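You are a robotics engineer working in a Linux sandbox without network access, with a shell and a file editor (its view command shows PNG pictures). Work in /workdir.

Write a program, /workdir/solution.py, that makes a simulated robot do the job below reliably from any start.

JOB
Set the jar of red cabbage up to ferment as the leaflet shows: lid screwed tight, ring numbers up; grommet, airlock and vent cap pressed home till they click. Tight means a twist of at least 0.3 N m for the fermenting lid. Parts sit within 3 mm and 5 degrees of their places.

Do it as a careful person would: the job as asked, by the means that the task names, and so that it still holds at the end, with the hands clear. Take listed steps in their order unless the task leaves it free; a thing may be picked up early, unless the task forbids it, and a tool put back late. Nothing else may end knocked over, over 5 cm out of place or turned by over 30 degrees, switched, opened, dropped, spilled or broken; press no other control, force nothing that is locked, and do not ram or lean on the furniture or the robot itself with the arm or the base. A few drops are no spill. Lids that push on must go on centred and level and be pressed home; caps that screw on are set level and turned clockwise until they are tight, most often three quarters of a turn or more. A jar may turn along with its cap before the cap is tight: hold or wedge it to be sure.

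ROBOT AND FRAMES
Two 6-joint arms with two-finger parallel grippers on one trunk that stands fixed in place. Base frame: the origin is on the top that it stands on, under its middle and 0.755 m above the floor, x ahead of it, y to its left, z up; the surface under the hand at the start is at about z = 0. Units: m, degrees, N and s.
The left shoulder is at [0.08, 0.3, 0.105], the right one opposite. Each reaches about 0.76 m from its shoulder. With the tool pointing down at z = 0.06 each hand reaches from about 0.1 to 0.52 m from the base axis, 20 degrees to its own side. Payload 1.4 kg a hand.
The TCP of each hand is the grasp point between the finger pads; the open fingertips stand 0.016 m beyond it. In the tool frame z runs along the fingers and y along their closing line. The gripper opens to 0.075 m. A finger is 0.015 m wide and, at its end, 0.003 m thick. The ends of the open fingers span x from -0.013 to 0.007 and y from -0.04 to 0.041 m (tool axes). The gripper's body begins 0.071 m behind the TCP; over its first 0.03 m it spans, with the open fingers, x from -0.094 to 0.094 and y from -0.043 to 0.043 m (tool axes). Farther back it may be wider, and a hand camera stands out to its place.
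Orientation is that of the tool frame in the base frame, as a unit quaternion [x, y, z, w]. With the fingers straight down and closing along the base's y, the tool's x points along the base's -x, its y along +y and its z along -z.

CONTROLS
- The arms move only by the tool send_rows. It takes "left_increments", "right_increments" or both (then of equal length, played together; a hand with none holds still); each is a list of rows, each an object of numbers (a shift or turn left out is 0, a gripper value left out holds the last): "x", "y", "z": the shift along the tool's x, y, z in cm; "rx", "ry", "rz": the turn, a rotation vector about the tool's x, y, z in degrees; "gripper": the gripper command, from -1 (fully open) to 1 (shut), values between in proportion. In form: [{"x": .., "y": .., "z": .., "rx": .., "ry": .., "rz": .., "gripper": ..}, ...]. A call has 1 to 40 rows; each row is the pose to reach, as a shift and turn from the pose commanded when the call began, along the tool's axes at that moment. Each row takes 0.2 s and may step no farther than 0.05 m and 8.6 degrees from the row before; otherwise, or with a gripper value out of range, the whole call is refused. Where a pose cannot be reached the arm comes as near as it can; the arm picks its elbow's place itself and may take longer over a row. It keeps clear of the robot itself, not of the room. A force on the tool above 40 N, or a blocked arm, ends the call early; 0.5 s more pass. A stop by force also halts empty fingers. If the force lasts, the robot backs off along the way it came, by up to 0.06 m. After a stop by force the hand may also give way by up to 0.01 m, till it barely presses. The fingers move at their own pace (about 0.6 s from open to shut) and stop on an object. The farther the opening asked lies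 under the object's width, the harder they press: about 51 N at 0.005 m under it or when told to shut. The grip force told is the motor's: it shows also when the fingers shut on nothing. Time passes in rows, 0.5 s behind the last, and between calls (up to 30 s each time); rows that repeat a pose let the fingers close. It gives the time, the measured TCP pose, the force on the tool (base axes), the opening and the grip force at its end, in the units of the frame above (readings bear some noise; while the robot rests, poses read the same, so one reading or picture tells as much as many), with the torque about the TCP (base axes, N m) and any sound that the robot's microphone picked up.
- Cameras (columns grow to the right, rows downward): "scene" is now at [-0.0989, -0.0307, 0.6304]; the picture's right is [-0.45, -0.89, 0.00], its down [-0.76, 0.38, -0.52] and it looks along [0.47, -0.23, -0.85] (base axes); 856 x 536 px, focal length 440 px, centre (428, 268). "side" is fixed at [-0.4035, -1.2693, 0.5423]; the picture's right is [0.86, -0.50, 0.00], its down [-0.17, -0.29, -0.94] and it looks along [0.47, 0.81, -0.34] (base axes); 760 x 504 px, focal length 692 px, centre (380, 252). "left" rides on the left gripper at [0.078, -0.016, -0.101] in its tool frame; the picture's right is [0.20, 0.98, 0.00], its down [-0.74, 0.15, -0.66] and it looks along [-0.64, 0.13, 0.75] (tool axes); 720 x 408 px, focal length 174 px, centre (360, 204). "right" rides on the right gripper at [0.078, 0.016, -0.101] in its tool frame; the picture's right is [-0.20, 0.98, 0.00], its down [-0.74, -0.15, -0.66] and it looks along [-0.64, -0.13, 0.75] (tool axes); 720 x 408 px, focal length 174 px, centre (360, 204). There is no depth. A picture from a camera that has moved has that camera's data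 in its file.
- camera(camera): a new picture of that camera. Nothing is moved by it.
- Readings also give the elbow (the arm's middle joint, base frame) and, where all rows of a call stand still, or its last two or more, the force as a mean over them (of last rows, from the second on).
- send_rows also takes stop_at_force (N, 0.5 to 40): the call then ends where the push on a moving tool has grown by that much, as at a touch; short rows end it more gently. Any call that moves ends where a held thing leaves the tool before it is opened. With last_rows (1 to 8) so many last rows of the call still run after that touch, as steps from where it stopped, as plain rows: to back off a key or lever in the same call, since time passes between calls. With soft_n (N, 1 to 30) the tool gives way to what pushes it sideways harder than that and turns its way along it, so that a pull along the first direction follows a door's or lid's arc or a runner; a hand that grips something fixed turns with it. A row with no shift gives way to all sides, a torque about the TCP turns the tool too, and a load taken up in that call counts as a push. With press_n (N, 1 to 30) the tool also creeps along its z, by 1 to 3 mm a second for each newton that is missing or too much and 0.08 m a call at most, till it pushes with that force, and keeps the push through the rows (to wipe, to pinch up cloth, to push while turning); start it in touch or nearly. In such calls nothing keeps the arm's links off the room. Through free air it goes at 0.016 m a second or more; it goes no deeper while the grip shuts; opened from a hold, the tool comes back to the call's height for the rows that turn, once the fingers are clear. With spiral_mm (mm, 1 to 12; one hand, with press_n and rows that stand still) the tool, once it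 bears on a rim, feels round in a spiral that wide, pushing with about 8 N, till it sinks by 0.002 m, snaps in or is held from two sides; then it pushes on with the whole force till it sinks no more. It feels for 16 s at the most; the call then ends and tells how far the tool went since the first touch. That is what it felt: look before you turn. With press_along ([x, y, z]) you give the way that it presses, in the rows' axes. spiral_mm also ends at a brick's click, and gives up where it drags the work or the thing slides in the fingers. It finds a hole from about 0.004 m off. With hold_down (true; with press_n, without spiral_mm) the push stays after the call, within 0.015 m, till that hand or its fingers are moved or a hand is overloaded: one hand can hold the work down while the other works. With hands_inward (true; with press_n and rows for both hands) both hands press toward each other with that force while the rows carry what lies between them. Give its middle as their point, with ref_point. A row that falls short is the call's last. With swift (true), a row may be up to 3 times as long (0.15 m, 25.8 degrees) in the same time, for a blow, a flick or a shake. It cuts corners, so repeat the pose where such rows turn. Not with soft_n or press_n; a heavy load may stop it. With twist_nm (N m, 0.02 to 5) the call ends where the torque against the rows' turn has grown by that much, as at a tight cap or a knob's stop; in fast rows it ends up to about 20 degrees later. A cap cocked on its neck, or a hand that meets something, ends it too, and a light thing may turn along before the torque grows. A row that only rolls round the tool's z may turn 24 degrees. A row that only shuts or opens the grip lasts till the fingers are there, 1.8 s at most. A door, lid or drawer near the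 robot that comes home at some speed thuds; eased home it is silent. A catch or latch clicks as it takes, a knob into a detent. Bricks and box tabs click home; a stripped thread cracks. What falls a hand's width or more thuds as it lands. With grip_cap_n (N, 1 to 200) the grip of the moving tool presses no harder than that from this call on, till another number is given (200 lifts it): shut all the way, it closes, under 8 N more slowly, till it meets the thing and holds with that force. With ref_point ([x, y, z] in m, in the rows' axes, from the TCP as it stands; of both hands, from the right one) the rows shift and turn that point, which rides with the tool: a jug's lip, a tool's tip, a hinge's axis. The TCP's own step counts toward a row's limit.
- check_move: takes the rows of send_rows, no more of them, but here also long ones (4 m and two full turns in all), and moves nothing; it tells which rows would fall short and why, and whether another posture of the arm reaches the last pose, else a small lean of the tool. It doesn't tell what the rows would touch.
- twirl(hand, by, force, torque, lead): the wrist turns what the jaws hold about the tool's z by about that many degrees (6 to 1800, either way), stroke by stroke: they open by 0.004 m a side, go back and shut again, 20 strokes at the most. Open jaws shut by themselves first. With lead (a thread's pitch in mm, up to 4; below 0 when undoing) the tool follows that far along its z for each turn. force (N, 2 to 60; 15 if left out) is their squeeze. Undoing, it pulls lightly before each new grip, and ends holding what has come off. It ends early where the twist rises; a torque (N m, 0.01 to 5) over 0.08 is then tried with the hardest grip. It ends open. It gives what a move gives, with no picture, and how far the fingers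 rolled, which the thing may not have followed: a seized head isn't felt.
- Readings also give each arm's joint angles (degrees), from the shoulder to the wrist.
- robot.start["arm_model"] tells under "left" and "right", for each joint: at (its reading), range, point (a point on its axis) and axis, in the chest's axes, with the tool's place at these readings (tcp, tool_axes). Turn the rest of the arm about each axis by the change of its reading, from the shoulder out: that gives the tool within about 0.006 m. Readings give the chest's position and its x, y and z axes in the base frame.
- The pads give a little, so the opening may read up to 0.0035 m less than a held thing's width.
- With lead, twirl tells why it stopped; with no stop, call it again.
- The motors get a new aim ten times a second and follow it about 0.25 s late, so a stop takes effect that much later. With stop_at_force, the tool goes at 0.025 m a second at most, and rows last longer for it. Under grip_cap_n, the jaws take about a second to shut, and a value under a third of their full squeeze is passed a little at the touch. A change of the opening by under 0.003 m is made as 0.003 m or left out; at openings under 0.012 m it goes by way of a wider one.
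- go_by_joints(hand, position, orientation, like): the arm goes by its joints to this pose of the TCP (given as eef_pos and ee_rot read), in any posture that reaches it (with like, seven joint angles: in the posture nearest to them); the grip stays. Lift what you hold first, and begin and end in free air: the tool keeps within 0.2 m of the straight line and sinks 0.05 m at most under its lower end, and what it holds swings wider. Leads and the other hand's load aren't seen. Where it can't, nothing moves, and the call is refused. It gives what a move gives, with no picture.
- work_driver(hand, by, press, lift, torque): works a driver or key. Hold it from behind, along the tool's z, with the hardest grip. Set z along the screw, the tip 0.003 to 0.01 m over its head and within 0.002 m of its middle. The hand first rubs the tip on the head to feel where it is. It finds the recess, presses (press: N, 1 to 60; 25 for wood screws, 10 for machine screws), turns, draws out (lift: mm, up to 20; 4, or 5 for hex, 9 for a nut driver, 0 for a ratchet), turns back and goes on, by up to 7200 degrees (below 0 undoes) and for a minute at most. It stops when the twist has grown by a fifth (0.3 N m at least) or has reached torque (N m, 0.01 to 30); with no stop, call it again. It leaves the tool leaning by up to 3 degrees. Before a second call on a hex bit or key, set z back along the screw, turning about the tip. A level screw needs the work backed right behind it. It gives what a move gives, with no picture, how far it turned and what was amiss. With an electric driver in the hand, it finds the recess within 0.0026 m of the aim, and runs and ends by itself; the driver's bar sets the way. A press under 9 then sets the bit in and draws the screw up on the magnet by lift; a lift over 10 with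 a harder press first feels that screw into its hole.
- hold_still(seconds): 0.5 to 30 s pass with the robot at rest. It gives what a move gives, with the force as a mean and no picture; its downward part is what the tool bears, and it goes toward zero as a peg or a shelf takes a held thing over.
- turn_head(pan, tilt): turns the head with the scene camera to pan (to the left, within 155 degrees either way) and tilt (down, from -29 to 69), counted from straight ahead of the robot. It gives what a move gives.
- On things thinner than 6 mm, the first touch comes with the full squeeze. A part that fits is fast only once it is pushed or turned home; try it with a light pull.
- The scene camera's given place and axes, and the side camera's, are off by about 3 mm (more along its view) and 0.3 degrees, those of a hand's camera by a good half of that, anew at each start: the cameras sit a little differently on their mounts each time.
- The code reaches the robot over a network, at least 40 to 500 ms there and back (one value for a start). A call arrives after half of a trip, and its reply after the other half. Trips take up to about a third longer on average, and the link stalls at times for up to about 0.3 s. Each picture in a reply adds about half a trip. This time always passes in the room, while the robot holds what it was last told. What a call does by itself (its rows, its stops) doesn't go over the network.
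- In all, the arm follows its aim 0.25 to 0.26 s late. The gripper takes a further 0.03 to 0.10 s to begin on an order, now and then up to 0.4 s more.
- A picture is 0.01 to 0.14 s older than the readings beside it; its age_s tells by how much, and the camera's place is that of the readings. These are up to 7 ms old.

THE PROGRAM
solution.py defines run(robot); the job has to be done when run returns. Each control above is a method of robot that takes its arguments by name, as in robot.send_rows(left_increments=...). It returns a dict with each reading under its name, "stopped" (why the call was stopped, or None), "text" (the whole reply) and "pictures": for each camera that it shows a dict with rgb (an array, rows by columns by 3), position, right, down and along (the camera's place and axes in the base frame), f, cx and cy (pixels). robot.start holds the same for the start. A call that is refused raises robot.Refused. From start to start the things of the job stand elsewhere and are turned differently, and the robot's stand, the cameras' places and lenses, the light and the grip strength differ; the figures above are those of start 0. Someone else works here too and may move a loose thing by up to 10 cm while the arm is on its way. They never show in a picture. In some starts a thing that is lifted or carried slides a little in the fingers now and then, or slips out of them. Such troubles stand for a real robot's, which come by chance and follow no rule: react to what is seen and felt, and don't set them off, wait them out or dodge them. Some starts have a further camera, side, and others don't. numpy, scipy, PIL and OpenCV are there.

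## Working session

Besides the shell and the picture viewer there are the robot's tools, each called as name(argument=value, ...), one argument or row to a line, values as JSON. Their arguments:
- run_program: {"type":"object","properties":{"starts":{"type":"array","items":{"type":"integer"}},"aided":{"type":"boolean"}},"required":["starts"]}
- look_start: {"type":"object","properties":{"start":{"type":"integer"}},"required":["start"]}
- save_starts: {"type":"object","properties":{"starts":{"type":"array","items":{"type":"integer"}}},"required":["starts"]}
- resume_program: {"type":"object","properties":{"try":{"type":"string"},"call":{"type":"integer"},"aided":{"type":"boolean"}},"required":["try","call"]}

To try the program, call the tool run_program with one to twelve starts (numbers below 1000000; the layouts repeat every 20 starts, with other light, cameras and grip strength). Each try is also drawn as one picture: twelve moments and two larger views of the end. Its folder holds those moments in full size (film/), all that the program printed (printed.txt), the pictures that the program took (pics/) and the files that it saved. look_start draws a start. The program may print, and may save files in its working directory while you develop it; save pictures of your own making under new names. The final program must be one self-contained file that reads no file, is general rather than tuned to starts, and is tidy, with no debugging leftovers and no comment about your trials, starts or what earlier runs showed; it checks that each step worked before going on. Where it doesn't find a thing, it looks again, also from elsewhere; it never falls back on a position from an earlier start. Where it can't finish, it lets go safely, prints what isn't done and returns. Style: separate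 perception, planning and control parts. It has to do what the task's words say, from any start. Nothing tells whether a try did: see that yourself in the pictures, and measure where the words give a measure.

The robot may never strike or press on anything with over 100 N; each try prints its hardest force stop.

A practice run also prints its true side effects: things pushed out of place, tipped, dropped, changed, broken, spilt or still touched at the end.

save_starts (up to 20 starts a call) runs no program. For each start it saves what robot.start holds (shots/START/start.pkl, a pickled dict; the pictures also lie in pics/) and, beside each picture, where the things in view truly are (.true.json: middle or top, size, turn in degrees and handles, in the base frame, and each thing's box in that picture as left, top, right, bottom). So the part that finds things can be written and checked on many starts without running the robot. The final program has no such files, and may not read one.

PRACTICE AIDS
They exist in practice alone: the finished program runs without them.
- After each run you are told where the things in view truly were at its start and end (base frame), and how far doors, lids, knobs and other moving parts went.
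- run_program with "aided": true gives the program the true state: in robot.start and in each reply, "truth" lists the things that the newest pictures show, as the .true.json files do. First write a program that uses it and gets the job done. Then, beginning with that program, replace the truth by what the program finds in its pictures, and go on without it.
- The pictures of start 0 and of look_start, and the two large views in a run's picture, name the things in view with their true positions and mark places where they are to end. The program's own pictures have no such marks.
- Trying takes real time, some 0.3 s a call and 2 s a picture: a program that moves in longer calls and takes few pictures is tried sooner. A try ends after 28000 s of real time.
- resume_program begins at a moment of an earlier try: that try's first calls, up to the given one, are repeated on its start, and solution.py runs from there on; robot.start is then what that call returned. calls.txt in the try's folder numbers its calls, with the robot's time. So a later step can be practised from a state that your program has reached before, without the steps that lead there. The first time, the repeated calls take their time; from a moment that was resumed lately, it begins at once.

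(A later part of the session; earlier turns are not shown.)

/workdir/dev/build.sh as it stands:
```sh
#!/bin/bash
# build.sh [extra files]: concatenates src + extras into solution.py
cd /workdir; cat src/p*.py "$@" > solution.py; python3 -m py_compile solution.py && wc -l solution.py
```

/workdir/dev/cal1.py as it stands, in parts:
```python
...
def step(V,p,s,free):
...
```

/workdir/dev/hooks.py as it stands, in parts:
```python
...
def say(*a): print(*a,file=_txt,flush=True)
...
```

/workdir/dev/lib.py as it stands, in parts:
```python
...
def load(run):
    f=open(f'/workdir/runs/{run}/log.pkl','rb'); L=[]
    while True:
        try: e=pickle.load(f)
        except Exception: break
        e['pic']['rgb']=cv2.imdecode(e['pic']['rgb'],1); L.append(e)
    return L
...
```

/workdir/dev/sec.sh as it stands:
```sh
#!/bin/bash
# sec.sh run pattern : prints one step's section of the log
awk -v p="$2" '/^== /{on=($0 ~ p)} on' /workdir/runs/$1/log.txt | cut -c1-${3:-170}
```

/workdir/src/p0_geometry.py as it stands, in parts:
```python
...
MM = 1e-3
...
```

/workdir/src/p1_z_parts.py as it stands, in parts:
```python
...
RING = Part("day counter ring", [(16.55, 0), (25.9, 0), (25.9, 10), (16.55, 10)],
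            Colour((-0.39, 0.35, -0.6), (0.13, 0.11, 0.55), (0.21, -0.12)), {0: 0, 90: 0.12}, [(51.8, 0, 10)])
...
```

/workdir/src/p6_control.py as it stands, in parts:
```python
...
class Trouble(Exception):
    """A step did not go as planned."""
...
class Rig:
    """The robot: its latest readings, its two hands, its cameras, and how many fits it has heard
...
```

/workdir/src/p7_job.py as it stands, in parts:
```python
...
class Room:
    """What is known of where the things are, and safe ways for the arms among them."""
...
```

```bash
cd /workdir && cat > dev/t50.py <<'EOF'
"""true path of plate/weight/jar over a run: t50.py RUN..."""
import pickle,sys,glob,numpy as np
def L(run):
    f=open(glob.glob(f'/workdir/runs/*{run}/log.pkl')[0],'rb')
    while True:
        try: yield pickle.load(f)
        except EOFError: return
for run in sys.argv[1:]:
    print(run); last=None
    for n,e in enumerate(L(run)):
        t=e['truth']
        if 'stoneware weight' not in t: continue
        b=np.r_[t['fermenting board']['centre'][:2],0]
        row=[tuple(np.round((np.array(t[k]['centre'])-b)*1e3).astype(int).tolist())+(t[k]['yaw'],) for k in('stoneware weight','press plate','jar of red cabbage')]
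        key=[r[:3] for r in row]+[row[2][3]]
        if key!=last and row[0][2]<113 and row[0][2]>100: print(' ',n,e['tag'][:10],'t=%.0f'%e['last']['clock'],*row,'lid',np.round((np.array(t['fermenting lid']['centre'])-b)*1e3)); last=key
EOF
python3 dev/t50.py 027_start92 027_start69 027_start64 027_start77
```

```text
027_start92
  38 stoneware  t=208 (-1, -1, 112, 55.0) (-1, -1, 113, 167.0) (0, 0, 75, -90.0) lid [-47. 206.  37.]
  42 stoneware  t=218 (0, -1, 112, 55.0) (0, 0, 113, 167.0) (0, 0, 75, -90.0) lid [-47. 206.  37.]
  44 stoneware  t=225 (0, -1, 111, 55.0) (0, 0, 113, 167.0) (0, 0, 75, -90.0) lid [-47. 206.  37.]
  53 fermenting t=276 (1, -4, 111, 55.0) (1, -4, 113, 167.0) (0, -1, 75, -90.0) lid [  0.  -1. 153.]
  55 fermenting t=282 (1, -4, 111, 55.0) (1, -3, 113, 167.0) (0, -1, 75, -90.0) lid [  0.   0. 152.]
  57 fermenting t=315 (1, -4, 111, 55.0) (0, -3, 113, 166.0) (0, 0, 75, -91.0) lid [  0.   0. 150.]
  59 fermenting t=342 (1, -4, 111, 53.0) (1, -3, 113, 165.0) (0, 0, 75, -92.0) lid [  0.   0. 148.]
  63 fermenting t=400 (1, -3, 111, 52.0) (0, -2, 113, 163.0) (0, 0, 75, -94.0) lid [  0.   0. 146.]
  103 airlock t=650 (1, -3, 111, 52.0) (0, -3, 113, 163.0) (0, 0, 75, -94.0) lid [  0.   0. 146.]
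  105 airlock t=657 (1, -3, 111, 52.0) (0, -2, 113, 163.0) (0, 0, 75, -94.0) lid [  0.   0. 146.]
  107 airlock t=675 (1, -3, 111, 52.0) (1, -2, 113, 163.0) (0, 0, 75, -94.0) lid [  0.   0. 146.]
027_start69
  38 stoneware  t=156 (0, -1, 111, 21.0) (0, -1, 113, 158.0) (0, 0, 75, -90.0) lid [-19. 212.  37.]
  40 stoneware  t=162 (1, -1, 111, 21.0) (0, -1, 113, 158.0) (0, 0, 75, -90.0) lid [-19. 212.  37.]
  49 fermenting t=204 (0, -1, 111, 21.0) (0, -2, 113, 158.0) (0, 0, 75, -90.0) lid [  0.   0. 152.]
  51 fermenting t=208 (0, -1, 111, 21.0) (0, -1, 113, 158.0) (0, 0, 75, -90.0) lid [  0.   0. 152.]
  53 fermenting t=233 (0, -2, 111, 21.0) (0, -2, 113, 158.0) (-1, -1, 75, -90.0) lid [ -1.  -1. 150.]
  55 fermenting t=256 (1, -2, 111, 19.0) (1, -2, 113, 157.0) (0, 0, 75, -91.0) lid [  0.   0. 149.]
  57 fermenting t=281 (2, -2, 111, 19.0) (1, -2, 113, 156.0) (0, 0, 75, -92.0) lid [  0.   0. 147.]
  59 fermenting t=307 (2, -2, 111, 16.0) (1, -2, 113, 153.0) (0, 0, 75, -95.0) lid [  0.   0. 146.]
027_start64
  38 stoneware  t=208 (2, 0, 112, -9.0) (1, 0, 113, -104.0) (0, 0, 75, -90.0) lid [-44. 231.  37.]
  42 stoneware  t=221 (0, -1, 112, -10.0) (1, 0, 113, -104.0) (0, 0, 75, -90.0) lid [-44. 231.  37.]
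  44 stoneware  t=229 (0, -1, 111, -10.0) (1, 0, 113, -104.0) (0, 0, 75, -90.0) lid [-44. 231.  37.]
  53 fermenting t=282 (0, -1, 111, -10.0) (1, -1, 113, -104.0) (0, 0, 75, -90.0) lid [  0.   0. 153.]
  55 fermenting t=290 (0, -1, 112, -10.0) (0, 0, 113, -104.0) (0, 0, 75, -90.0) lid [ -1.   0. 152.]
  57 fermenting t=321 (0, -1, 111, -11.0) (1, 0, 113, -105.0) (-1, 0, 75, -91.0) lid [ -1.   0. 150.]
  59 fermenting t=350 (0, -1, 111, -11.0) (1, 0, 113, -106.0) (0, 0, 75, -91.0) lid [  0.   0. 149.]
  61 fermenting t=376 (1, -1, 111, -11.0) (1, -1, 113, -106.0) (0, 0, 75, -92.0) lid [  0.   0. 147.]
  63 fermenting t=404 (2, -1, 111, -12.0) (2, -1, 113, -107.0) (0, 0, 75, -93.0) lid [  0.   0. 146.]
  65 fermenting t=428 (1, -1, 111, -14.0) (2, -1, 113, -109.0) (0, 0, 75, -95.0) lid [  0.   0. 146.]
  74 day counte t=494 (1, -2, 111, -14.0) (2, -1, 113, -109.0) (0, 0, 75, -95.0) lid [  0.   0. 146.]
  76 day counte t=502 (1, -1, 111, -14.0) (2, -1, 113, -109.0) (0, 0, 75, -95.0) lid [  0.   0. 146.]
  87 grommet t=576 (2, -1, 111, -14.0) (2, -1, 113, -109.0) (0, 0, 75, -95.0) lid [  0.   0. 146.]
027_start77
  38 stoneware  t=164 (0, 0, 111, 115.0) (0, 1, 113, -16.0) (0, 0, 75, -90.0) lid [  6. 304.  37.]
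  40 stoneware  t=169 (3, 0, 111, 113.0) (3, 1, 113, -17.0) (0, 0, 75, -90.0) lid [  6. 304.  37.]
  45 stoneware  t=200 (3, 0, 111, 113.0) (2, 1, 113, -17.0) (0, 0, 75, -90.0) lid [  6. 304.  37.]
  49 stoneware  t=207 (-1, -1, 111, 113.0) (0, 0, 113, -17.0) (0, 0, 75, -90.0) lid [  6. 304.  37.]
  60 fermenting t=251 (-1, -1, 111, 113.0) (0, -1, 113, -17.0) (0, 0, 75, -90.0) lid [  0.   0. 152.]
  64 fermenting t=279 (-1, -1, 111, 112.0) (0, 0, 113, -18.0) (0, 0, 75, -91.0) lid [  0.   0. 150.]
  66 fermenting t=301 (0, -1, 111, 111.0) (1, 0, 113, -18.0) (0, 1, 75, -92.0) lid [  0.   1. 149.]
  68 fermenting t=321 (0, -1, 111, 111.0) (1, -1, 113, -18.0) (1, 0, 75, -92.0) lid [  1.   0. 147.]
  70 fermenting t=344 (0, -1, 111, 111.0) (1, -1, 113, -19.0) (0, 0, 75, -92.0) lid [  0.   0. 146.]
  72 fermenting t=355 (0, -2, 111, 108.0) (1, -1, 113, -21.0) (0, 0, 75, -95.0) lid [  0.   0. 146.]
  94 grommet t=450 (-1, -2, 111, 108.0) (0, -1, 113, -21.0) (0, 0, 75, -95.0) lid [  0.   0. 146.]
  100 grommet t=496 (0, -2, 111, 108.0) (0, -1, 113, -21.0) (0, 0, 75, -95.0) lid [  0.   0. 146.]
  109 airlock t=546 (-1, -2, 111, 108.0) (0, -1, 113, -21.0) (0, 0, 75, -95.0) lid [  0.   0. 146.]
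  111 airlock t=552 (-1, -2, 111, 108.0) (0, -2, 113, -21.0) (0, 0, 75, -95.0) lid [  0.   0. 146.]
  113 airlock t=585 (-1, -2, 111, 108.0) (0, -1, 113, -21.0) (0, 0, 75, -95.0) lid [  0.   0. 146.]
```

```bash
cd /workdir && dev/sec.sh 027_start92 "fermenting lid" 200 | grep -v merits | head -70
```

```text
== fermenting lid t=225 resume at 110 cpu 48
grasp direct left lean 15 width 45 cost 3.4
  look c116 pics [46, 6, 11] lid q0.84 (m0.85 s0.84 sh2.7) at [-46.7 206.3  36.3] tilt 0.7 | true [-47. 206.  37.] tilt 0
  look c118 pics [47, 46] lid q0.83 (m0.83 s0.83 sh2.0) at [-45.9 206.5  36.1] tilt 0.9 | true [-47. 206.  37.] tilt 0
  at grasp [ 0.01  0.36 -0.34  0.01  0.42  0.  ]
  look c120 pics [48, 46, 47] lid q0.81 (m0.83 s0.80 sh2.9) at [-45.8 206.8  36.1] tilt 0.7 | true [-47. 206.  37.] tilt 0
  at grasp [0.16 0.1  0.14 0.07 0.16 0.1 ]
  closed 45.8 force 54.2
  watcher right
  measure c126 pics [49, 50] lid q0.62 (m0.44 s0.74 sh1.7) at [  0.3   0.  175.3] tilt 1.5 | true [  1.  -1. 176.] tilt 1 moved [ 0.6   1.   -0.75  0.56  1.23]
       jar s0.85 sh0.8 cam [-0.6 -0.5 -0.5]
  offset [-0.32  0.04 15.93] entry 2.2 tilt 1.5
  measure c129 pics [51, 52] lid q0.68 (m0.56 s0.75 sh1.7) at [ -3.7   2.3 165.3] tilt 3.2 | true [ -3.   1. 167.] tilt 4 moved [-0.87  0.06 -0.49  0.48 -0.05]
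       jar s0.94 sh0.5 cam [ 0.3 -0.3 -0.2]
  offset [-3.19  1.06  5.98] entry 2.2 tilt 3.2
  poised [ 0.12 -0.14  0.35 -0.15  0.08]
  lowered [-0.42  0.91 -0.01] [-1.62  0.01 -8.07] [-1.8, 2.4, -1.0]
  measure c133 pics [53, 54] lid q0.72 (m0.63 s0.78 sh1.7) at [ -0.   -1.  151.6] tilt 0.7 | true [  0.  -1. 153.] tilt 0 moved [ 0.62  0.59  0.46  0.33 -0.29]
       jar s0.00 sh0.0 cam [-0.3  0.8 -0.1]
  offset [-0.3  -0.92 -7.76] entry 2.2 tilt 0.7
  pushed 3 [ 0.24  0.21 -8.87] [-2.3, 0.2, 0.8] open 45.8 true [  0.   0. 152.] tilt 0
  pushed 5 [-0.13 -0.39 -9.28] [-1.4, -1.0, 5.7] open 45.8 true [  0.   0. 152.] tilt 0
  measure c138 pics [55, 56] lid q0.71 (m0.58 s0.79 sh1.7) at [ -0.3  -0.7 150.6] tilt 0.2 | true [  0.   0. 152.] tilt 0 moved [-0.09  0.11  0.49  0.32  0.05]
       jar s0.00 sh0.0 cam [ 0.   0.7 -0.1]
  offset [-0.41 -0.69 -8.81] entry 2.2 tilt 0.2
  turned 20 lag 0.6 twist 0.10 net -0.02 [-0.28 -0.43 -8.85] [0.7, -2.9, 5.7]
  turned 39 lag 0.3 twist 0.17 net 0.04 [-0.01 -0.58 -9.05] [2.3, -1.7, 6.4]
  turned 58 lag 0.4 twist 0.13 net -0.00 [ 0.22 -0.8  -9.16] [2.8, -3.4, 7.5]
  turned 78 lag 0.6 twist 0.13 net 0.00 [ 0.52 -0.87 -9.54] [-2.7, -1.3, 3.2]
  turned 97 lag 0.4 twist 0.12 net -0.00 [ 0.59 -0.84 -9.6 ] [-4.8, 0.2, 0.2]
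  turned 117 lag 0.4 twist 0.12 net -0.00 [ 0.63 -1.11 -9.85] [-4.0, 1.1, 0.5]
  turned 136 lag 0.6 twist 0.08 net -0.04 [  0.18  -1.34 -10.21] [-2.9, 0.6, 2.3]
  turned 140 lag 0.4 twist 0.11 net -0.01 [  0.39  -1.35 -10.2 ] [-3.8, 0.1, 0.9]
  closed 44.7 force 53.4
  measure c153 pics [57, 58] lid q0.77 (m0.77 s0.76 sh1.4) at [ -1.3  -0.9 150.6] tilt 0.5 | true [  0.   0. 150.] tilt 0 moved [-0.62  0.85  1.03  0.07  0.06]
       jar s0.00 sh0.0 cam [ 0.1 -0.  -0.4]
  offset [-1.17 -1.08 -8.81] entry 2.2 tilt 0.5
  turned 20 lag 0.8 twist 0.15 net 0.02 [-0.29  0.13 -9.12] [1.9, -2.4, 6.5]
  turned 39 lag 0.6 twist 0.10 net -0.02 [-0.35  0.23 -9.15] [0.4, -0.7, 3.7]
  turned 58 lag 1.0 twist 0.13 net 0.01 [-0.89  0.35 -9.51] [4.4, -2.2, 8.1]
  turned 78 lag 0.8 twist 0.13 net 0.01 [-0.09  0.91 -9.71] [-1.2, -1.3, 1.8]
  turned 97 lag 1.0 twist 0.12 net -0.00 [-0.22  0.62 -9.91] [-0.1, 0.0, 2.8]
  turned 117 lag 0.9 twist 0.15 net 0.03 [  0.19   0.8  -10.18] [-2.1, 0.5, 2.5]
  turned 136 lag 0.7 twist 0.15 net 0.03 [  0.48   0.59 -10.54] [-3.3, 1.4, 0.7]
  turned 156 lag 0.8 twist 0.12 net -0.00 [  0.96   0.86 -10.79] [-2.4, -0.2, 2.6]
  turned 160 lag 0.9 twist 0.12 net -0.00 [  0.78   0.76 -10.78] [-1.6, -0.3, 3.9]
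  closed 45.5 force 54.1
  measure c168 pics [59, 60] lid q0.71 (m0.74 s0.69 sh1.4) at [ -0.9  -1.1 149.8] tilt 0.4 | true [  0.   0. 148.] tilt 0 moved [-2.49 -0.12  0.96 -0.59 -0.4 ]
       jar s0.00 sh0.0 cam [ 0.1 -0.2 -0.1]
  offset [-0.76 -1.1  -9.59] entry 2.2 tilt 0.4
  turned 20 lag 0.6 twist 0.16 net 0.04 [-0.2  -0.74 -9.7 ] [1.0, -0.9, 5.6]
  turned 39 lag 0.4 twist 0.13 net 0.01 [-0.84 -1.01 -9.74] [1.6, -1.7, 4.9]
  turned 58 lag 0.6 twist 0.14 net 0.02 [-1.16 -0.92 -9.97] [1.5, 0.0, 3.9]
  turned 78 lag 0.8 twist 0.16 net 0.03 [ -1.03  -0.71 -10.4 ] [2.2, 0.6, 5.9]
  turned 97 lag 0.8 twist 0.14 net 0.01 [ -1.02  -0.11 -10.6 ] [-1.8, 2.2, 1.0]
  turned 117 lag 0.7 twist 0.10 net -0.03 [ -0.49   0.24 -10.79] [-1.2, 1.7, 2.4]
  turned 136 lag 1.0 twist 0.11 net -0.01 [  1.05   1.18 -11.46] [-2.5, 1.0, 1.3]
  turned 156 lag 1.2 twist 0.11 net -0.01 [  1.25   1.2  -11.43] [-1.6, 0.4, 3.3]
  turned 165 lag 0.8 twist 0.11 net -0.01 [  0.64   0.08 -11.63] [-3.2, 1.8, 0.7]
  closed 45.5 force 53.9
  measure c184 pics [61, 62] lid q0.76 (m0.77 s0.76 sh1.4) at [ -0.6  -0.5 147.1] tilt 0.3 | true [  0.   0. 147.] tilt 0 moved [-2.1   0.68 -1.27 -0.67  0.33]
       jar s0.00 sh0.0 cam [ 0.2  0.1 -0.4]
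  offset [ -0.63  -0.61 -12.26] entry 2.2 tilt 0.3
  turned 20 lag 0.6 twist 0.11 net -0.01 [ -1.62  -1.24 -12.5 ] [1.9, -1.8, 4.0]
  turned 39 lag 0.6 twist 0.11 net -0.01 [ -1.2   -0.43 -12.73] [1.1, -2.5, 5.7]
  turned 58 lag 1.0 twist 0.25 net 0.13 [ -1.49  -0.74 -12.98] [1.3, -2.3, 6.0]
  turned 63 lag 1.8 twist 0.31 net 0.19 [ -1.92  -0.61 -13.09] [1.6, -2.3, 6.4]
  turned 68 lag 2.1 twist 0.46 net 0.34 [ -1.82  -0.31 -13.1 ] [1.2, -3.0, 6.8]
  turned 70 lag 2.4 twist 0.39 net 0.27 [ -2.03  -0.47 -13.2 ] [1.6, -3.3, 6.0]
  turned 72 lag 2.9 twist 0.54 net 0.41 [ -1.9   -0.19 -13.11] [2.2, -3.9, 6.7]
```

```bash
cd /workdir && cat > dev/t51.py <<'EOF'
"""shift of the weight from the end of its step to the lid's entry and to the end: t51.py NNN..."""
import pickle,sys,glob,numpy as np,re
def L(d):
    f=open(d+'/log.pkl','rb')
    while True:
        try: yield pickle.load(f)
        except EOFError: return
for pat in sys.argv[1:]:
  for d in sorted(glob.glob(f'/workdir/runs/{pat}_*')):
    P={}
    for e in L(d):
        t=e['truth']
        if 'stoneware weight' not in t: continue
        b=np.r_[t['fermenting board']['centre'][:2],0]; w=np.round((np.array(t['stoneware weight']['centre'])-b)*1e3)[:2]; lz=t['fermenting lid']['centre'][2]
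        if e['tag'].startswith('stone'): P['w']=w
        elif e['tag'].startswith('ferm'):
            if .1<lz<.154: P.setdefault('in',w)
            P['lid']=w
        P['end']=w
    txt=open(d+'/log.txt').read(); sec=txt.split('== fermenting lid')[-1].split('== day')[0]
    if 'lid' in P and 'in' in P: print(d[-11:],'after weight',P['w'],'entry',P['in']-P['w'],'screw',P['lid']-P['in'],'rest',P['end']-P['lid'],'end',P['end'],re.findall(r'grasp \S+ (\w+)',sec)[-1],'entries',sec.count('lowered'))
EOF
python3 dev/t51.py 025 026 027
```

```text
025_start41 after weight [0. 0.] entry [ 2. -1.] screw [-1.  1.] rest [0. 0.] end [1. 0.] 0 entries 1
025_start45 after weight [1. 0.] entry [1. 1.] screw [-1.  0.] rest [-1.  0.] end [0. 1.] 1 entries 1
025_start46 after weight [-1.  1.] entry [0. 0.] screw [1. 0.] rest [0. 0.] end [0. 1.] 0 entries 1
025_start48 after weight [-1. -1.] entry [0. 0.] screw [0. 0.] rest [0. 1.] end [-1.  0.] 0 entries 1
025_start51 after weight [0. 0.] entry [1. 0.] screw [-1.  0.] rest [ 1. -1.] end [ 1. -1.] 2 entries 1
025_start52 after weight [ 0. -1.] entry [0. 0.] screw [0. 1.] rest [0. 0.] end [0. 0.] left entries 1
026_start60 after weight [ 0. -1.] entry [2. 0.] screw [-1.  0.] rest [0. 0.] end [ 1. -1.] 0 entries 1
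026_start62 after weight [0. 0.] entry [0. 0.] screw [0. 1.] rest [0. 0.] end [0. 1.] 0 entries 1
026_start63 after weight [0. 1.] entry [0. 0.] screw [0. 0.] rest [0. 0.] end [0. 1.] 0 entries 1
026_start64 after weight [1. 0.] entry [ 0. -1.] screw [0. 1.] rest [0. 0.] end [1. 0.] left entries 1
026_start67 after weight [0. 0.] entry [2. 2.] screw [-1. -1.] rest [1. 0.] end [2. 1.] right entries 1
026_start69 after weight [0. 0.] entry [ 0. -1.] screw [1. 0.] rest [ 1. -1.] end [ 2. -2.] 0 entries 1
026_start70 after weight [ 0. -1.] entry [1. 0.] screw [-1.  0.] rest [1. 0.] end [ 1. -1.] 0 entries 1
026_start73 after weight [0. 0.] entry [0. 0.] screw [0. 0.] rest [0. 0.] end [0. 0.] 0 entries 1
026_start74 after weight [1. 0.] entry [ 0. -1.] screw [1. 1.] rest [0. 0.] end [2. 0.] 0 entries 1
026_start75 after weight [1. 0.] entry [-1.  0.] screw [0. 1.] rest [0. 0.] end [0. 1.] left entries 1
026_start76 after weight [0. 1.] entry [ 0. -1.] screw [0. 0.] rest [0. 1.] end [0. 1.] 0 entries 1
026_start77 after weight [ 0. -1.] entry [0. 0.] screw [0. 0.] rest [0. 0.] end [ 0. -1.] 0 entries 1
027_start46 after weight [1. 0.] entry [0. 0.] screw [0. 0.] rest [0. 0.] end [1. 0.] 0 entries 1
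027_start64 after weight [ 0. -1.] entry [0. 0.] screw [1. 0.] rest [1. 0.] end [ 2. -1.] left entries 1
027_start69 after weight [ 1. -1.] entry [-1.  0.] screw [ 2. -1.] rest [0. 0.] end [ 2. -2.] left entries 1
027_start74 after weight [-1.  0.] entry [ 1. -1.] screw [0. 1.] rest [ 1. -1.] end [ 1. -1.] left entries 1
027_start76 after weight [0. 0.] entry [ 0. -1.] screw [1. 1.] rest [0. 0.] end [1. 0.] 0 entries 1
027_start77 after weight [-1. -1.] entry [0. 0.] screw [ 1. -1.] rest [-1.  0.] end [-1. -2.] left entries 1
027_start78 after weight [0. 0.] entry [0. 0.] screw [ 0. -1.] rest [0. 0.] end [ 0. -1.] 0 entries 1
027_start79 after weight [-1.  0.] entry [ 0. -1.] screw [0. 0.] rest [0. 0.] end [-1. -1.] 0 entries 1
027_start88 after weight [0. 0.] entry [0. 0.] screw [0. 1.] rest [-1. -1.] end [-1.  0.] 0 entries 1
027_start90 after weight [0. 0.] entry [0. 1.] screw [ 0. -1.] rest [0. 0.] end [0. 0.] left entries 1
027_start92 after weight [ 0. -1.] entry [ 1. -3.] screw [0. 1.] rest [0. 0.] end [ 1. -3.] 0 entries 1
027_start95 after weight [0. 0.] entry [0. 0.] screw [0. 0.] rest [0. 0.] end [0. 0.] left entries 1
```

```bash
cd /workdir && cat > dev/e_lid.py <<'EOF'

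# ---- experiment: trace the weight during the lid step, then stop
import inspect as _ins
_c2=Rig.call; _last=[None]
def _c3(self,control,**k):
    r=_c2(self,control,**k)
    if 'clock' in r and _G['tag'].startswith(('ferm','stone')) and 'fermenting board' in _TRUTH:
        b=np.r_[_TRUTH['fermenting board']['centre'][:2],0]; g=lambda n: np.round((np.array(_TRUTH[n]['centre'])-b)/MM).astype(int).tolist()
        if g('stoneware weight')[2]>100:
            say('   W',_G['calls'],'>'.join(f.function for f in _ins.stack()[1:5][::-1]),'w',g('stoneware weight')[:2],'p',g('press plate')[:2],'jar',g('jar of red cabbage'),_TRUTH['jar of red cabbage']['tilt'],'lid',g('fermenting lid'),_G['calls']-_TRUTH['stoneware weight']['at'])
    return r
Rig.call=_c3
_mark=mark
def mark(step):
    _mark(step)
    if step.part is RING: raise Trouble('end of the experiment')
Room.empty_hands=lambda self:None
EOF
dev/build.sh dev/hooks.py dev/e_lid.py; grep "== fermenting" runs/027_start{92,69,64}/log.txt
```

```text
2878 solution.py
runs/027_start92/log.txt:== fermenting lid t=225 resume at 110 cpu 48
runs/027_start69/log.txt:== fermenting lid t=162 resume at 98 cpu 34
runs/027_start64/log.txt:== fermenting lid t=229 resume at 103 cpu 51
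```

resume_program(
  try="027_start92",
  call=110,
  aided=true,
)

```text
start 92: the program ran to its end; ended at 405 s after 93 calls; force stops 0; side effects: none; picture: runs/028_start92/film.png
truly, at the start (base frame, m): press plate middle [0.197, 0.197, 0.033], turned 156.0 degrees; stoneware weight middle [0.418, 0.204, 0.028], turned 61.0 degrees; day counter ring middle [0.213, -0.152, 0.017], turned -95.0 degrees; airlock float middle [0.155, -0.031, 0.01], turned -73.0 degrees; fermenting lid middle [0.253, 0.336, 0.037], turned 95.0 degrees; grommet middle [0.164, 0.077, 0.009], turned 10.0 degrees; airlock middle [0.394, -0.089, 0.028], turned -17.0 degrees; vent cap middle [0.37, -0.172, 0.018], turned 103.0 degrees; jar of red cabbage middle [0.3, 0.13, 0.075], turned -90.0 degrees; fermenting board middle [0.3, 0.13, 0.019], turned -90.0 degrees; serving turntable middle [0.632, -0.371, 0.022], turned to -0.0 degrees (shut 0.0, open 360.0); salt shaker middle [0.593, -0.474, 0.06], turned -98.0 degrees; leaflet middle [0.665, 0.2, 0.133], turned -90.0 degrees; pepper shaker middle [0.644, -0.48, 0.06], turned -98.0 degrees; candlestick middle [0.648, 0.489, 0.07], turned -83.0 degrees; dinner candle middle [0.648, 0.49, 0.238], turned 102.0 degrees
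truly, at the end (base frame, m): press plate middle [0.3, 0.129, 0.113], turned 163.0 degrees; stoneware weight middle [0.3, 0.129, 0.111], turned 51.0 degrees; day counter ring middle [0.213, -0.152, 0.017], turned -95.0 degrees; airlock float middle [0.155, -0.031, 0.01], turned -73.0 degrees; fermenting lid middle [0.3, 0.13, 0.146], turned -74.0 degrees; grommet middle [0.164, 0.077, 0.009], turned 10.0 degrees; airlock middle [0.395, -0.086, 0.028], turned 73.0 degrees; vent cap middle [0.37, -0.172, 0.018], turned 103.0 degrees; jar of red cabbage middle [0.3, 0.13, 0.075], turned -94.0 degrees; fermenting board middle [0.3, 0.13, 0.019], turned -90.0 degrees; leaflet middle [0.665, 0.2, 0.133], turned -90.0 degrees
truly, parts that move: serving turntable turns from 0 (shut) to 360 (open) degrees: -0 at the start, -0 to -0 on the way, -0 at the end
Not done: day counter ring, grommet, airlock, airlock float, vent cap (end of the experiment)
```

```bash
cd /workdir && grep -E "^   W|lowered" runs/028_start92/log.txt | awk '{k=$0; sub(/^ *W [0-9]+ [^ ]+/,"",k); if(k!=p) print; p=k}' | cut -c1-150 | head -70
```

```text
   W 111 try_move>travel>follow>send w [0, -1] p [0, 0] jar [0, 0, 75] 0 lid [-47, 206, 37] 0
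   W 120 run>glide>follow>send w [0, -1] p [0, 0] jar [0, 0, 75] 0 lid [-46, 207, 92] 0
   W 121 try_move>travel>follow>send w [0, -1] p [0, 0] jar [0, 0, 75] 0 lid [2, 1, 183] 0
   W 122 try_move>travel>follow>send w [0, -1] p [0, 0] jar [0, 0, 75] 0 lid [2, 0, 183] 0
   W 125 try_slanted>glide>follow>send w [0, -1] p [0, 0] jar [0, 0, 75] 0 lid [-3, 1, 168] 0
   W 128 settle>shift>follow>send w [0, -1] p [0, 0] jar [0, 0, 75] 0 lid [-1, 4, 168] 0
   W 129 settle>shift>follow>send w [0, -1] p [0, 0] jar [0, 0, 75] 0 lid [-1, 5, 168] 0
   W 130 try_slanted>stroke>follow>send w [1, -2] p [0, -1] jar [0, 0, 75] 0 lid [1, -1, 152] 0
  lowered [-0.42  0.91 -0.  ] [-1.02 -1.74 -8.77] [-3.7, 2.6, -5.1]
   W 133 seat>glide>follow>send w [0, -1] p [-1, 0] jar [0, 0, 75] 1 lid [-1, 1, 152] 0
   W 134 push>press>follow>send w [0, -1] p [0, -1] jar [0, 0, 75] 0 lid [0, 0, 152] 0
   W 140 screw>strokes>follow>send w [0, -1] p [0, -1] jar [0, 0, 75] 0 lid [0, 0, 151] 0
   W 144 screw>strokes>follow>send w [0, -1] p [0, -1] jar [0, 0, 75] 0 lid [0, 0, 150] 0
   W 149 strokes>take>grip>send w [0, -1] p [0, 0] jar [0, 0, 75] 0 lid [0, 0, 150] 0
   W 155 screw>strokes>follow>send w [0, -1] p [0, 0] jar [0, 0, 75] 0 lid [0, 0, 149] 0
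   W 160 screw>strokes>follow>send w [0, -1] p [0, 0] jar [0, 0, 75] 0 lid [0, 0, 148] 0
   W 168 screw>strokes>follow>send w [1, -1] p [0, 0] jar [1, 0, 75] 0 lid [1, 0, 148] 0
   W 169 screw>strokes>follow>send w [0, -1] p [0, 0] jar [1, 0, 75] 0 lid [1, 0, 148] 0
   W 171 screw>strokes>follow>send w [0, -1] p [0, 0] jar [0, 0, 75] 0 lid [0, 0, 147] 0
   W 179 strokes>take>grip>send w [0, -1] p [0, 0] jar [0, 0, 75] 0 lid [1, 0, 147] 0
   W 182 screw>strokes>follow>send w [1, -1] p [0, 0] jar [1, 0, 75] 0 lid [1, 0, 146] 0
   W 183 screw>strokes>follow>send w [0, -1] p [0, 0] jar [0, 0, 75] 0 lid [0, 0, 146] 0
   W 186 screw>strokes>follow>send w [0, -1] p [-1, 0] jar [0, 0, 75] 0 lid [0, 0, 146] 0
   W 192 screw>strokes>follow>send w [0, -1] p [0, -1] jar [0, 0, 75] 0 lid [0, 0, 146] 0
```

```bash
cd /workdir && dev/sec.sh 027_start76 "airlock float" 200 | grep -v merits | head -32; echo; dev/sec.sh 027_start77 "== airlock t" 200 | grep -v merits | head -50;  echo; dev/sec.sh 027_start77 "== vent" 200 | grep -v merits | head -18; echo;  dev/sec.sh 027_start69 "== vent" 200 | grep -v merits | tail -22
```

```text
== airlock float t=612 resume at 329 cpu 71
closer 3 float q0.86 (m0.79 s0.91 sh3.8) at [-138.4 -246.9    9.6] tilt 90.1 | true [-139. -248.   10.] tilt 90 True
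grasp SHIFT right lean -108 width 20 cost 14.7
  look c342 pics [105, 102, 104] float q0.84 (m0.81 s0.85 sh2.9) at [-139.1 -247.2    9.6] tilt 89.9 | true [-139. -248.   10.] tilt 90
  look c344 pics [106, 104, 105] float q0.92 (m0.88 s0.95 sh3.0) at [-138.7 -247.3    9.7] tilt 90.8 | true [-139. -248.   10.] tilt 90
  at grasp [ 1.4   0.01 -7.13  0.18  0.26 -0.27]
  look c346 pics [107, 105, 106] float q0.93 (m0.89 s0.95 sh3.0) at [-138.8 -247.5    9.6] tilt 90.8 | true [-139. -248.   10.] tilt 90
  at grasp [ 1.38  0.51 -4.57  0.25  3.55  0.16]
TROUBLE the fingers do not get round the airlock float true [-139. -248.   10.] tilt 90 
closer 3 float q0.81 (m0.77 s0.84 sh4.7) at [-138.8 -247.3    9.6] tilt 89.4 | true [-139. -248.   10.] tilt 90 True
grasp SHIFT left lean 120 width 20 cost 14.5
  look c362 pics [111, 102, 110] float q0.82 (m0.78 s0.85 sh2.9) at [-139.1 -247.5    9.5] tilt 89.3 | true [-139. -248.   10.] tilt 90
  look c364 pics [112, 110, 111] float q0.87 (m0.79 s0.92 sh2.9) at [-139.1 -247.5    9.5] tilt 89.2 | true [-139. -248.   10.] tilt 90
  at grasp [-1.46 -0.02 -0.33  0.33  0.04 -0.26]
  look c366 pics [113, 111, 112] float q0.81 (m0.71 s0.87 sh2.8) at [-139.6 -247.8    9.3] tilt 89.0 | true [-139. -248.   10.] tilt 90
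  at grasp [ 0.35  0.18 -1.26  0.22  0.86  0.33]
  closed 18.7 force 14.9
  setting down at [ 40.  200.   21.8] [1. 0. 0.] cost 5.582793271058684
closer 3 float q0.92 (m0.95 s0.90 sh2.0) at [ 36.1 200.8  21.5] tilt 90.7 | true [ 35. 201.  22.] tilt 88 True
grasp direct left lean 95 width 20 cost 4.3
  look c389 pics [118, 116, 115] float q0.86 (m0.93 s0.82 sh3.0) at [ 35.2 200.8  21.6] tilt 90.4 | true [ 35. 201.  22.] tilt 88
  look c391 pics [119, 115, 118] float q0.87 (m0.89 s0.85 sh3.0) at [ 34.8 200.8  21.6] tilt 90.0 | true [ 35. 201.  22.] tilt 88
  at grasp [-2.09 -0.26 -0.46 -0.01 -0.25 -0.02]
  look c393 pics [120, 118, 119] float q0.88 (m0.84 s0.90 sh3.0) at [ 34.6 200.5  21.5] tilt 88.6 | true [ 35. 201.  22.] tilt 88
  at grasp [-0.61  0.38 -0.26 -0.05  1.76 -0.51]
  closed 18.7 force 11.4
  watcher right
  measure c401 pics [121, 122] float q0.73 (m0.64 s0.80 sh1.2) at [ -0.4   3.  283.2] tilt 2.3 | true [ -1.   3. 283.] tilt 2 moved [0.38 2.04 0.43 2.44 0.51]
       lid s0.86 sh0.5 ring s0.93 sh0.6 grommet s0.94 sh0.5 airlock s0.71 sh1.4 cam [ 1.2 -1.1  1. ]
  offset [ -0.03   3.41 104.69] entry 77.0 tilt 2.3
  poised [ 0.08  0.39 -0.   -0.23 -0.06]
  measure c408 pics [123, 124] float q0.84 (m0.82 s0.84 sh1.2) at [ -0.5  -0.6 259.4] tilt 1.9 | true [ -1.  -1. 259.] tilt 1 moved [-0.2   0.77  0.02  0.62  0.76]

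== airlock t=496 resume at 318 cpu 78
grasp direct right lean 110 width 30 cost 5.4
  look c324 pics [102, 7, 2] airlock q0.66 (m0.61 s0.70 sh2.9) at [143.5 -88.9  19.6] tilt 91.9 | true [145. -89.  16.] tilt 90
  look c326 pics [103, 102] airlock q0.72 (m0.67 s0.75 sh2.0) at [146.  -88.5  16.6] tilt 89.3 | true [145. -89.  16.] tilt 90
  at grasp [ 1.8  -0.07  1.53  0.3   0.36  0.03]
  look c328 pics [104, 102, 103] airlock q0.65 (m0.58 s0.70 sh3.0) at [144.1 -88.2  18.2] tilt 90.2 | true [145. -89.  16.] tilt 90
  at grasp [-0.28 -0.06  1.01 -0.14 -0.42 -0.01]
  closed 30.4 force 53.1
  watcher left
  measure c339 pics [105, 106] airlock q0.74 (m0.63 s0.81 sh1.6) at [ -2.   -0.6 246.3] tilt 0.6 | true [ -2.   0. 246.] tilt 0 moved [ 2.19 -0.61  3.75 -0.34  0.13]
       lid s0.87 sh0.5 ring s0.77 sh0.7 grommet s0.85 sh1.0 cam [ 2.9  1.9 -0.5]
  offset [-1.75 -0.89 45.48] entry 17.0 tilt 0.6
  poised [-0.27  0.73 -0.18  0.08 -0.01]
  measure c342 pics [107, 108] airlock q0.66 (m0.59 s0.70 sh1.4) at [ -0.9  -0.3 222. ] tilt 1.1 | true [  0.   0. 222.] tilt 0 moved [-0.65 -1.37  0.75 -0.16 -1.19]
       lid s0.61 sh0.7 ring s0.69 sh1.1 grommet s0.94 sh0.8 cam [ 4.3  0.9 -0.5]
  offset [-0.7   0.43 21.23] entry 17.0 tilt 1.1
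  poised [-0.5   0.22  0.18 -0.12  0.15]
  lowered None [-0.37 -0.77  5.59] [2.9, 2.5, 2.7]
  measure c347 pics [109, 110] airlock q0.59 (m0.48 s0.67 sh1.0) at [  0.5   0.3 206.6] tilt 1.1 | true [  0.   0. 207.] tilt 2 moved [ 0.64 -0.87 -0.11  0.53 -1.53]
       lid s0.61 sh0.9 ring s0.77 sh1.0 grommet s0.91 sh0.5 cam [ 4.4  0.7 -0.9]
  offset [0.02 0.85 5.81] entry 17.0 tilt 1.1
  pushed 3 [-0.68  0.48  4.45] [2.8, 2.9, -1.0] open 30.4 true [  0.   0. 206.] tilt 3
  pushed 5 [-0.42  0.39  2.15] [2.4, 4.0, 5.2] open 30.4 true [  0.   0. 204.] tilt 3
  measure c352 pics [111, 112] airlock q0.67 (m0.54 s0.75 sh1.0) at [ -0.6   0.9 204.3] tilt 2.3 | true [  0.   0. 204.] tilt 3 moved [-1.37 -0.66  0.22 -0.01  1.91]
       lid s0.70 sh0.7 ring s0.65 sh1.0 grommet s0.92 sh0.5 cam [ 3.9 -0.6 -2. ]
  offset [-1.04 -0.6   3.5 ] entry 17.0 tilt 2.3
  pushed 7 [-0.73  0.08  1.89] [-0.4, 1.7, 7.2] open 30.4 true [  0.   0. 204.] tilt 0
STOPPED stopped in row 5 (right hand): the arm was blocked; the commanded pose is now the measured one
  key stops so far 1
  key stopped in row 5 (right hand) the arm was blocked; the commanded pose is now the measured one
TROUBLE stopped in row 5 (right hand): the arm was blocked; the commanded pose is now the measured one true [ -1.  -1. 208.] tilt 1 
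  key stops so far 1
  key stops so far 1
  key stops so far 1
  key stops so far 1
  key stops so far 1
  key stops so far 1
  key stops so far 1
pressing left lean 42 cost 0.9
  key stops so far 1
  key stops so far 1
  key stops so far 1
  watcher right
  key stops so far 1
  inspect c367 pics [113, 114] airlock q0.71 (m0.68 s0.74 sh1.5) at [  0.2  -0.3 204.1] tilt 0.7 | true [  0.  -1. 204.] tilt 0
       lid s0.89 sh1.1 ring s0.91 sh1.5 grommet s0.89 sh1.0 cam [-0.3  0.6  0.3]
  key stops so far 1
  key stops so far 1
  key stops so far 1
  key stops so far 1

== vent cap t=657 resume at 418 cpu 100
grasp direct left lean 36 width 38 cost 2.8
  key stops so far 1
  key stops so far 1
  key stops so far 1
  look c424 pics [130, 8, 11] cap q0.89 (m0.83 s0.94 sh3.0) at [-118.6 -117.1   16.9] tilt 2.3 | true [-119. -117.   18.] tilt 0
  key stops so far 1
  look c426 pics [131, 130] cap q0.86 (m0.74 s0.94 sh2.0) at [-119.1 -116.7   17. ] tilt 1.9 | true [-119. -117.   18.] tilt 0
  key stops so far 1
  at grasp [ 4.03  0.67 -3.89 -0.05  0.32 -0.03]
  pic 132 left fit 0.51
  look c428 pics [132, 130, 131] cap q0.81 (m0.64 s0.92 sh3.0) at [-119.1 -115.5   17.6] tilt 1.2 | true [-119. -117.   18.] tilt 0
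  key stops so far 1
  key stops so far 1
  key stops so far 1
  key stops so far 1
  at grasp [ 5.17  0.27  0.41 -0.89 -1.72  0.09]
TROUBLE the fingers do not get round the vent cap true [-119. -117.   18.] tilt 0 

  offset [-2.53  3.12 82.41] entry 77.0 tilt 8.9
  poised [-0.5   0.13  0.07  0.19 -0.01]
  lowered [-0.77  0.64  0.  ] [ 0.83 -1.32 69.77] [0.7, 0.5, 4.5]
  measure c378 pics [122, 123] cap q0.79 (m0.65 s0.88 sh1.6) at [ -0.1  -0.5 240.6] tilt 0.0 | true [  0.   0. 240.] tilt 1 moved [ 0.36  0.97  1.08  1.13 -0.  ]
       lid s0.93 sh0.9 ring s0.92 sh1.2 grommet s0.91 sh1.0 airlock s0.78 sh1.1 cam [-0.   0.1 -0.6]
  offset [-0.09 -0.47 70.65] entry 77.0 tilt 0.0
  pushed 3 [ 0.31 -0.26 70.65] [-2.2, -2.9, 0.2] open 38.0 true [  1.   0. 240.] tilt 1
  pushed 5 [-0.9   0.59 70.17] [2.2, 1.8, 9.2] open 38.0 true [  1.   0. 240.] tilt 1
  measure c383 pics [124, 125] cap q0.77 (m0.63 s0.86 sh1.6) at [ -0.1   0.3 240.6] tilt 0.2 | true [  1.   0. 240.] tilt 1 moved [ 0.33 -0.86  0.43  1.3   0.33]
       lid s0.91 sh0.9 ring s0.85 sh1.2 grommet s0.89 sh1.0 airlock s0.77 sh1.1 cam [-0.1  0.2 -0.6]
  offset [-0.07  0.25 70.59] entry 77.0 tilt 0.2
pressing left lean 42 cost 0.9
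  watcher right
  inspect c393 pics [126, 127] cap q0.77 (m0.86 s0.72 sh2.0) at [ -0.5  -0.8 240.8] tilt 0.6 | true [  0.   0. 240.] tilt 0
       lid s0.94 sh0.9 ring s0.92 sh1.4 grommet s0.93 sh0.9 airlock s0.75 sh1.0 cam [-0.3  0.3 -0.8]
  poised [ 0.18 -0.04  0.38  0.01  0.07]
  key heard snap
  pushed 7 [-0.61 -1.57 67.93] [0.7, -1.5, 8.4] open 13.2 true [  0.   0. 240.] tilt 0
  pushed 4 [ 0.1  -1.52 68.43] [1.0, 0.0, 4.8] open 13.2 true [  0.   0. 240.] tilt 0
  inspect c403 pics [128, 129] cap q0.81 (m0.83 s0.81 sh2.0) at [ -0.1  -1.  240.4] tilt 1.4 | true [  0.   0. 240.] tilt 0
       lid s0.97 sh0.9 ring s0.88 sh1.4 grommet s0.90 sh0.9 airlock s0.72 sh1.1 cam [-0.2  0.8 -0.9]
  ended [-0.08 -0.98  1.41] tilt 1.4 fast True
```

```bash
cd /workdir && dev/sec.sh 027_start92 "airlock float" 200 | head -60
```

```text
== airlock float t=675 resume at 333 cpu 92
closer 3 float q0.80 (m0.80 s0.80 sh3.1) at [-145.6 -160.8    9.7] tilt 90.3 | true [-145. -161.   10.] tilt 88 True
grasp direct left lean 110 width 20 cost 6.6
  look c349 pics [112, 109, 67] float q0.75 (m0.81 s0.70 sh3.0) at [-144.9 -160.6    9.5] tilt 88.8 | true [-145. -161.   10.] tilt 88
  look c352 pics [113, 67, 112] float q0.79 (m0.85 s0.74 sh3.0) at [-144.8 -160.6    9.6] tilt 89.7 | true [-145. -161.   10.] tilt 88
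  at grasp [-0.79  0.08 -0.34  0.21  0.09  0.3 ]
  look c354 pics [114, 112, 113] float q0.74 (m0.80 s0.71 sh3.0) at [-144.9 -160.6    9.4] tilt 89.0 | true [-145. -161.   10.] tilt 88
  at grasp [ 0.55  0.01 -0.26  0.1   0.18  0.3 ]
  closed 18.8 force 13.5
  watcher right
  pic 115 left fit 0.06
    merits [1.18 1.17 1.46]
  measure c362 pics [115, 116] float q0.75 (m0.65 s0.82 sh1.3) at [ -2.    1.3 283.5] tilt 1.6 | true [ -2.   2. 284.] tilt 1 moved [ 0.34  0.83  1.5  -1.49  0.05]
       lid s0.95 sh0.5 ring s0.68 sh0.5 grommet s0.91 sh0.5 airlock s0.65 sh1.2 cam [ 5.5 -0.7 -0.7]
  offset [ -2.2    0.98 105.04] entry 77.0 tilt 1.6
  poised [ 0.04  0.74 -0.26 -0.03 -0.12]
  pic 117 left fit 0.09
    merits [0.85 1.15 1.48]
  measure c365 pics [117, 118] float q0.79 (m0.72 s0.95 sh0.8) at [  1.1   0.6 260.2] tilt 1.8 | true [  1.   1. 259.] tilt 1 moved [-0.99  0.88 -1.53 -0.28  1.34]
       lid s1.00 sh0.5 ring s0.71 sh0.5 grommet s0.82 sh0.8 airlock s0.60 sh1.3 cam [ 3.5 -1.4 -3.2]
  offset [ 0.9   1.01 81.7 ] entry 77.0 tilt 1.8
  poised [-0.17 -0.09  0.2  -0.38 -0.37]
  lowered None [ 0.56 -0.09 68.67] [-1.1, 0.6, 2.5]
  pic 119 left fit 0.17
    merits [0.66 1.01 1.19]
  measure c371 pics [119, 120] float q0.49 (m0.55 s0.79 sh0.4) at [  0.4   0.7 246.1] tilt 1.0 | true [  0.   1. 246.] tilt 1 moved [-1.43  0.01 -1.5   0.57  0.39]
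       lid s1.00 sh0.5 ring s0.70 sh1.0 grommet s0.92 sh0.8 airlock s0.61 sh1.4 cam [ 2.4 -1.3 -3.7]
  offset [ 0.36  0.95 67.64] entry 77.0 tilt 1.0
  poised [-0.33 -0.59  0.73 -0.34 -0.51]
    merits [0.86 0.91 0.9 ]
  measure c377 pics [122, 121] float q0.23 (m0.04 s0.65 sh0.1) at [  1.9  -1.4 235.3] tilt 3.0 | true [  1.   0. 238.] tilt 2 moved [ 0.61  0.09 -0.01  0.   -0.02]
       lid s0.99 sh0.5 ring s0.64 sh1.1 grommet s0.94 sh0.7 airlock s0.59 sh1.3 cam [1.5 0.5 0.9]
TROUBLE the airlock float is not seen in the hand true [  1.   0. 238.] tilt 2 
grasp direct left lean 44 width 20 cost 3.9
  gone 123 true [  1.   0. 212.] tilt 0
spot airlock float None
spot airlock float float q0.45 (m0.34 s0.53 sh2.7) at [ 237.  -573.3   14.1] tilt 0.2 | true [  1.   0. 212.] tilt 0
  pic 140 right fit 0.00
  pic 145 right fit 0.00
spot airlock float float q0.40 (m0.26 s0.50 sh4.0) at [ 231.3 -554.     9.9] tilt 90.3 | true [  1.   0. 212.] tilt 0
TROUBLE the airlock float is nowhere to be seen true [  1.   0. 212.] tilt 0 
```

```bash
cd /workdir && for d in runs/02[567]_*; do echo -n "$(basename $d): "; dev/sec.sh $(basename $d) "== vent" 200 | grep -E "pushed|heard|ended" | grep -v SOUND | sed -E 's/pushed ([0-9]+) .*true \[ *(-?[0-9]+)\. +(-?[0-9]+)\. +([0-9]+)\.\] tilt ([0-9]+)/\1:\4t\5/; s/key heard//; s/ended \[.* +(-?[0-9.]+) *\] tilt ([0-9.]+).*/end \1 t\2/' | xargs echo; done
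```

```text
025_start41: 3:240t1 5:240t1 7:240t0 10:240t1 snap 13:239t0 4:239t0 end 0.76 t1.0
025_start45: 3:240t1 5:240t1 snap 7:240t0 10:240t0 13:240t0 16:240t0 19:240t0 22:240t0 25:240t0 28:240t0 31:240t0 34:240t0 4:240t0 end 1.16 t1.5
025_start46: 
025_start48: 3:240t1 5:240t1 7:240t0 10:240t0 snap 13:239t0 4:239t0 end 0.4 t0.7
025_start51: 3:240t1 5:240t1 7:240t0 snap 10:239t0 4:239t0 end 0.5 t1.5
025_start52: 3:240t1 5:240t1 7:240t0 10:240t0 snap 13:239t0 4:239t0 end 0.92 t1.2
026_start60: 3:240t1 5:240t1 7:240t0 10:240t0 snap 13:239t0 4:239t0 end 0.5 t0.8
026_start62: 3:240t0 5:240t1 7:240t0 10:240t0 snap 13:239t0 4:239t0 end 0.33 t1.0
026_start63: 3:240t2 5:240t2 7:240t0 10:240t0 snap 13:239t0 4:239t0 end 0.45 t2.2
026_start64: 
026_start67: 3:240t1 5:240t1 7:240t0 10:240t0 snap 13:239t0 4:239t0 end 0.62 t1.0
026_start69: 3:241t0 5:241t0 7:241t1 10:241t0 snap 13:240t1 4:240t1 end 1.01 t1.7
026_start70: 3:240t1 5:240t1 7:240t0 10:240t0 snap 13:239t0 4:239t0 end -0.27 t1.6
026_start73: 3:240t1 5:240t1 7:240t0 10:240t0 snap 13:239t0 4:239t0 end 0.43 t1.8
026_start74: 
026_start75: 3:240t3 5:240t2 7:240t0 10:240t0 snap 13:239t0 4:239t0 end 0.25 t1.0
026_start76: 
026_start77: 
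027_start46: 3:240t1 5:240t1 7:240t0 10:240t0 snap 13:239t0 4:239t0 end 0.13 t1.5
027_start64: 3:240t0 5:240t0 7:240t0 10:240t0 snap 13:239t0 4:239t0 end 0.52 t0.8
027_start69: 3:240t1 5:240t1 snap 7:240t0 4:240t0 end 1.41 t1.4
027_start74: 3:240t1 5:240t1 7:240t0 10:240t0 snap 13:239t0 4:239t0 end 0.61 t1.1
027_start76: 3:240t1 5:240t1 7:240t0 10:240t1 snap 13:239t0 4:239t0 end 0.32 t0.9
027_start77: 3:240t1 5:240t1 7:240t0 10:240t0 snap 13:239t0 4:239t0 end 0.19 t1.2
027_start78: 3:240t1 5:240t0 7:240t0 10:240t0 snap 13:239t0 4:239t0 end 0.46 t1.4
027_start79: 3:240t1 5:240t1 7:240t0 10:240t0 snap 13:239t0 4:239t0 end 0.18 t1.4
027_start88: 3:240t1 5:240t1 7:240t0 snap 10:239t0 4:239t0 end 0.06 t1.4
027_start90: 3:240t0 5:240t1 7:240t0 10:239t2 snap 13:239t0 4:239t0 end -0.17 t1.2
027_start92: 
027_start95: 3:240t1 5:240t1 7:240t0 10:240t0 snap 13:239t0 4:239t0 end 0.37 t1.6
```

```bash
cd /workdir && ls runs/027_start77/ runs/027_start77/pics | head -30; grep -n "" runs/027_start77/calls.txt | sed -n '350,358p;424,434p' | cut -c1-260
```

```text
runs/027_start77/:
calls.txt
film
film.png
fits.pkl
log.pkl
log.txt
ov1.jpg
ov2.jpg
ov3.jpg
ov4.jpg
ov5.jpg
ov6.jpg
ov7.jpg
ov8.jpg
pics
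printed.txt
solution.py
start.pkl
state_114.4_0.2926_0.3044.pkl
state_212.4_0.2858_0.3042.pkl
state_33.7_0.2476_0.2494.pkl
state_355.1_0.2922_0.3643.pkl
state_404.9_0.2755_0.2962.pkl
state_496.2_0.2982_0.3297.pkl
state_605.6_0.2974_0.3188.pkl
state_656.9_0.3578_0.2864.pkl

runs/027_start77/pics:
000_left.json
350:350 551.7 s send_rows
351:351 551.7 s camera
352:352 551.9 s camera
353:353 554.0 s send_rows
354:354 556.0 s send_rows
355:355 557.2 s send_rows
356:356 558.6 s send_rows
357:357 560.6 s send_rows
358:358 562.4 s send_rows
424:424 670.3 s camera
425:425 672.7 s send_rows
426:426 672.8 s camera
427:427 674.6 s send_rows
428:428 674.7 s camera
429:429 675.9 s send_rows
430:430 676.6 s send_rows
431:431 677.4 s send_rows
432:432 678.1 s send_rows
433:433 680.1 s send_rows
434:434 689.0 s send_rows
```

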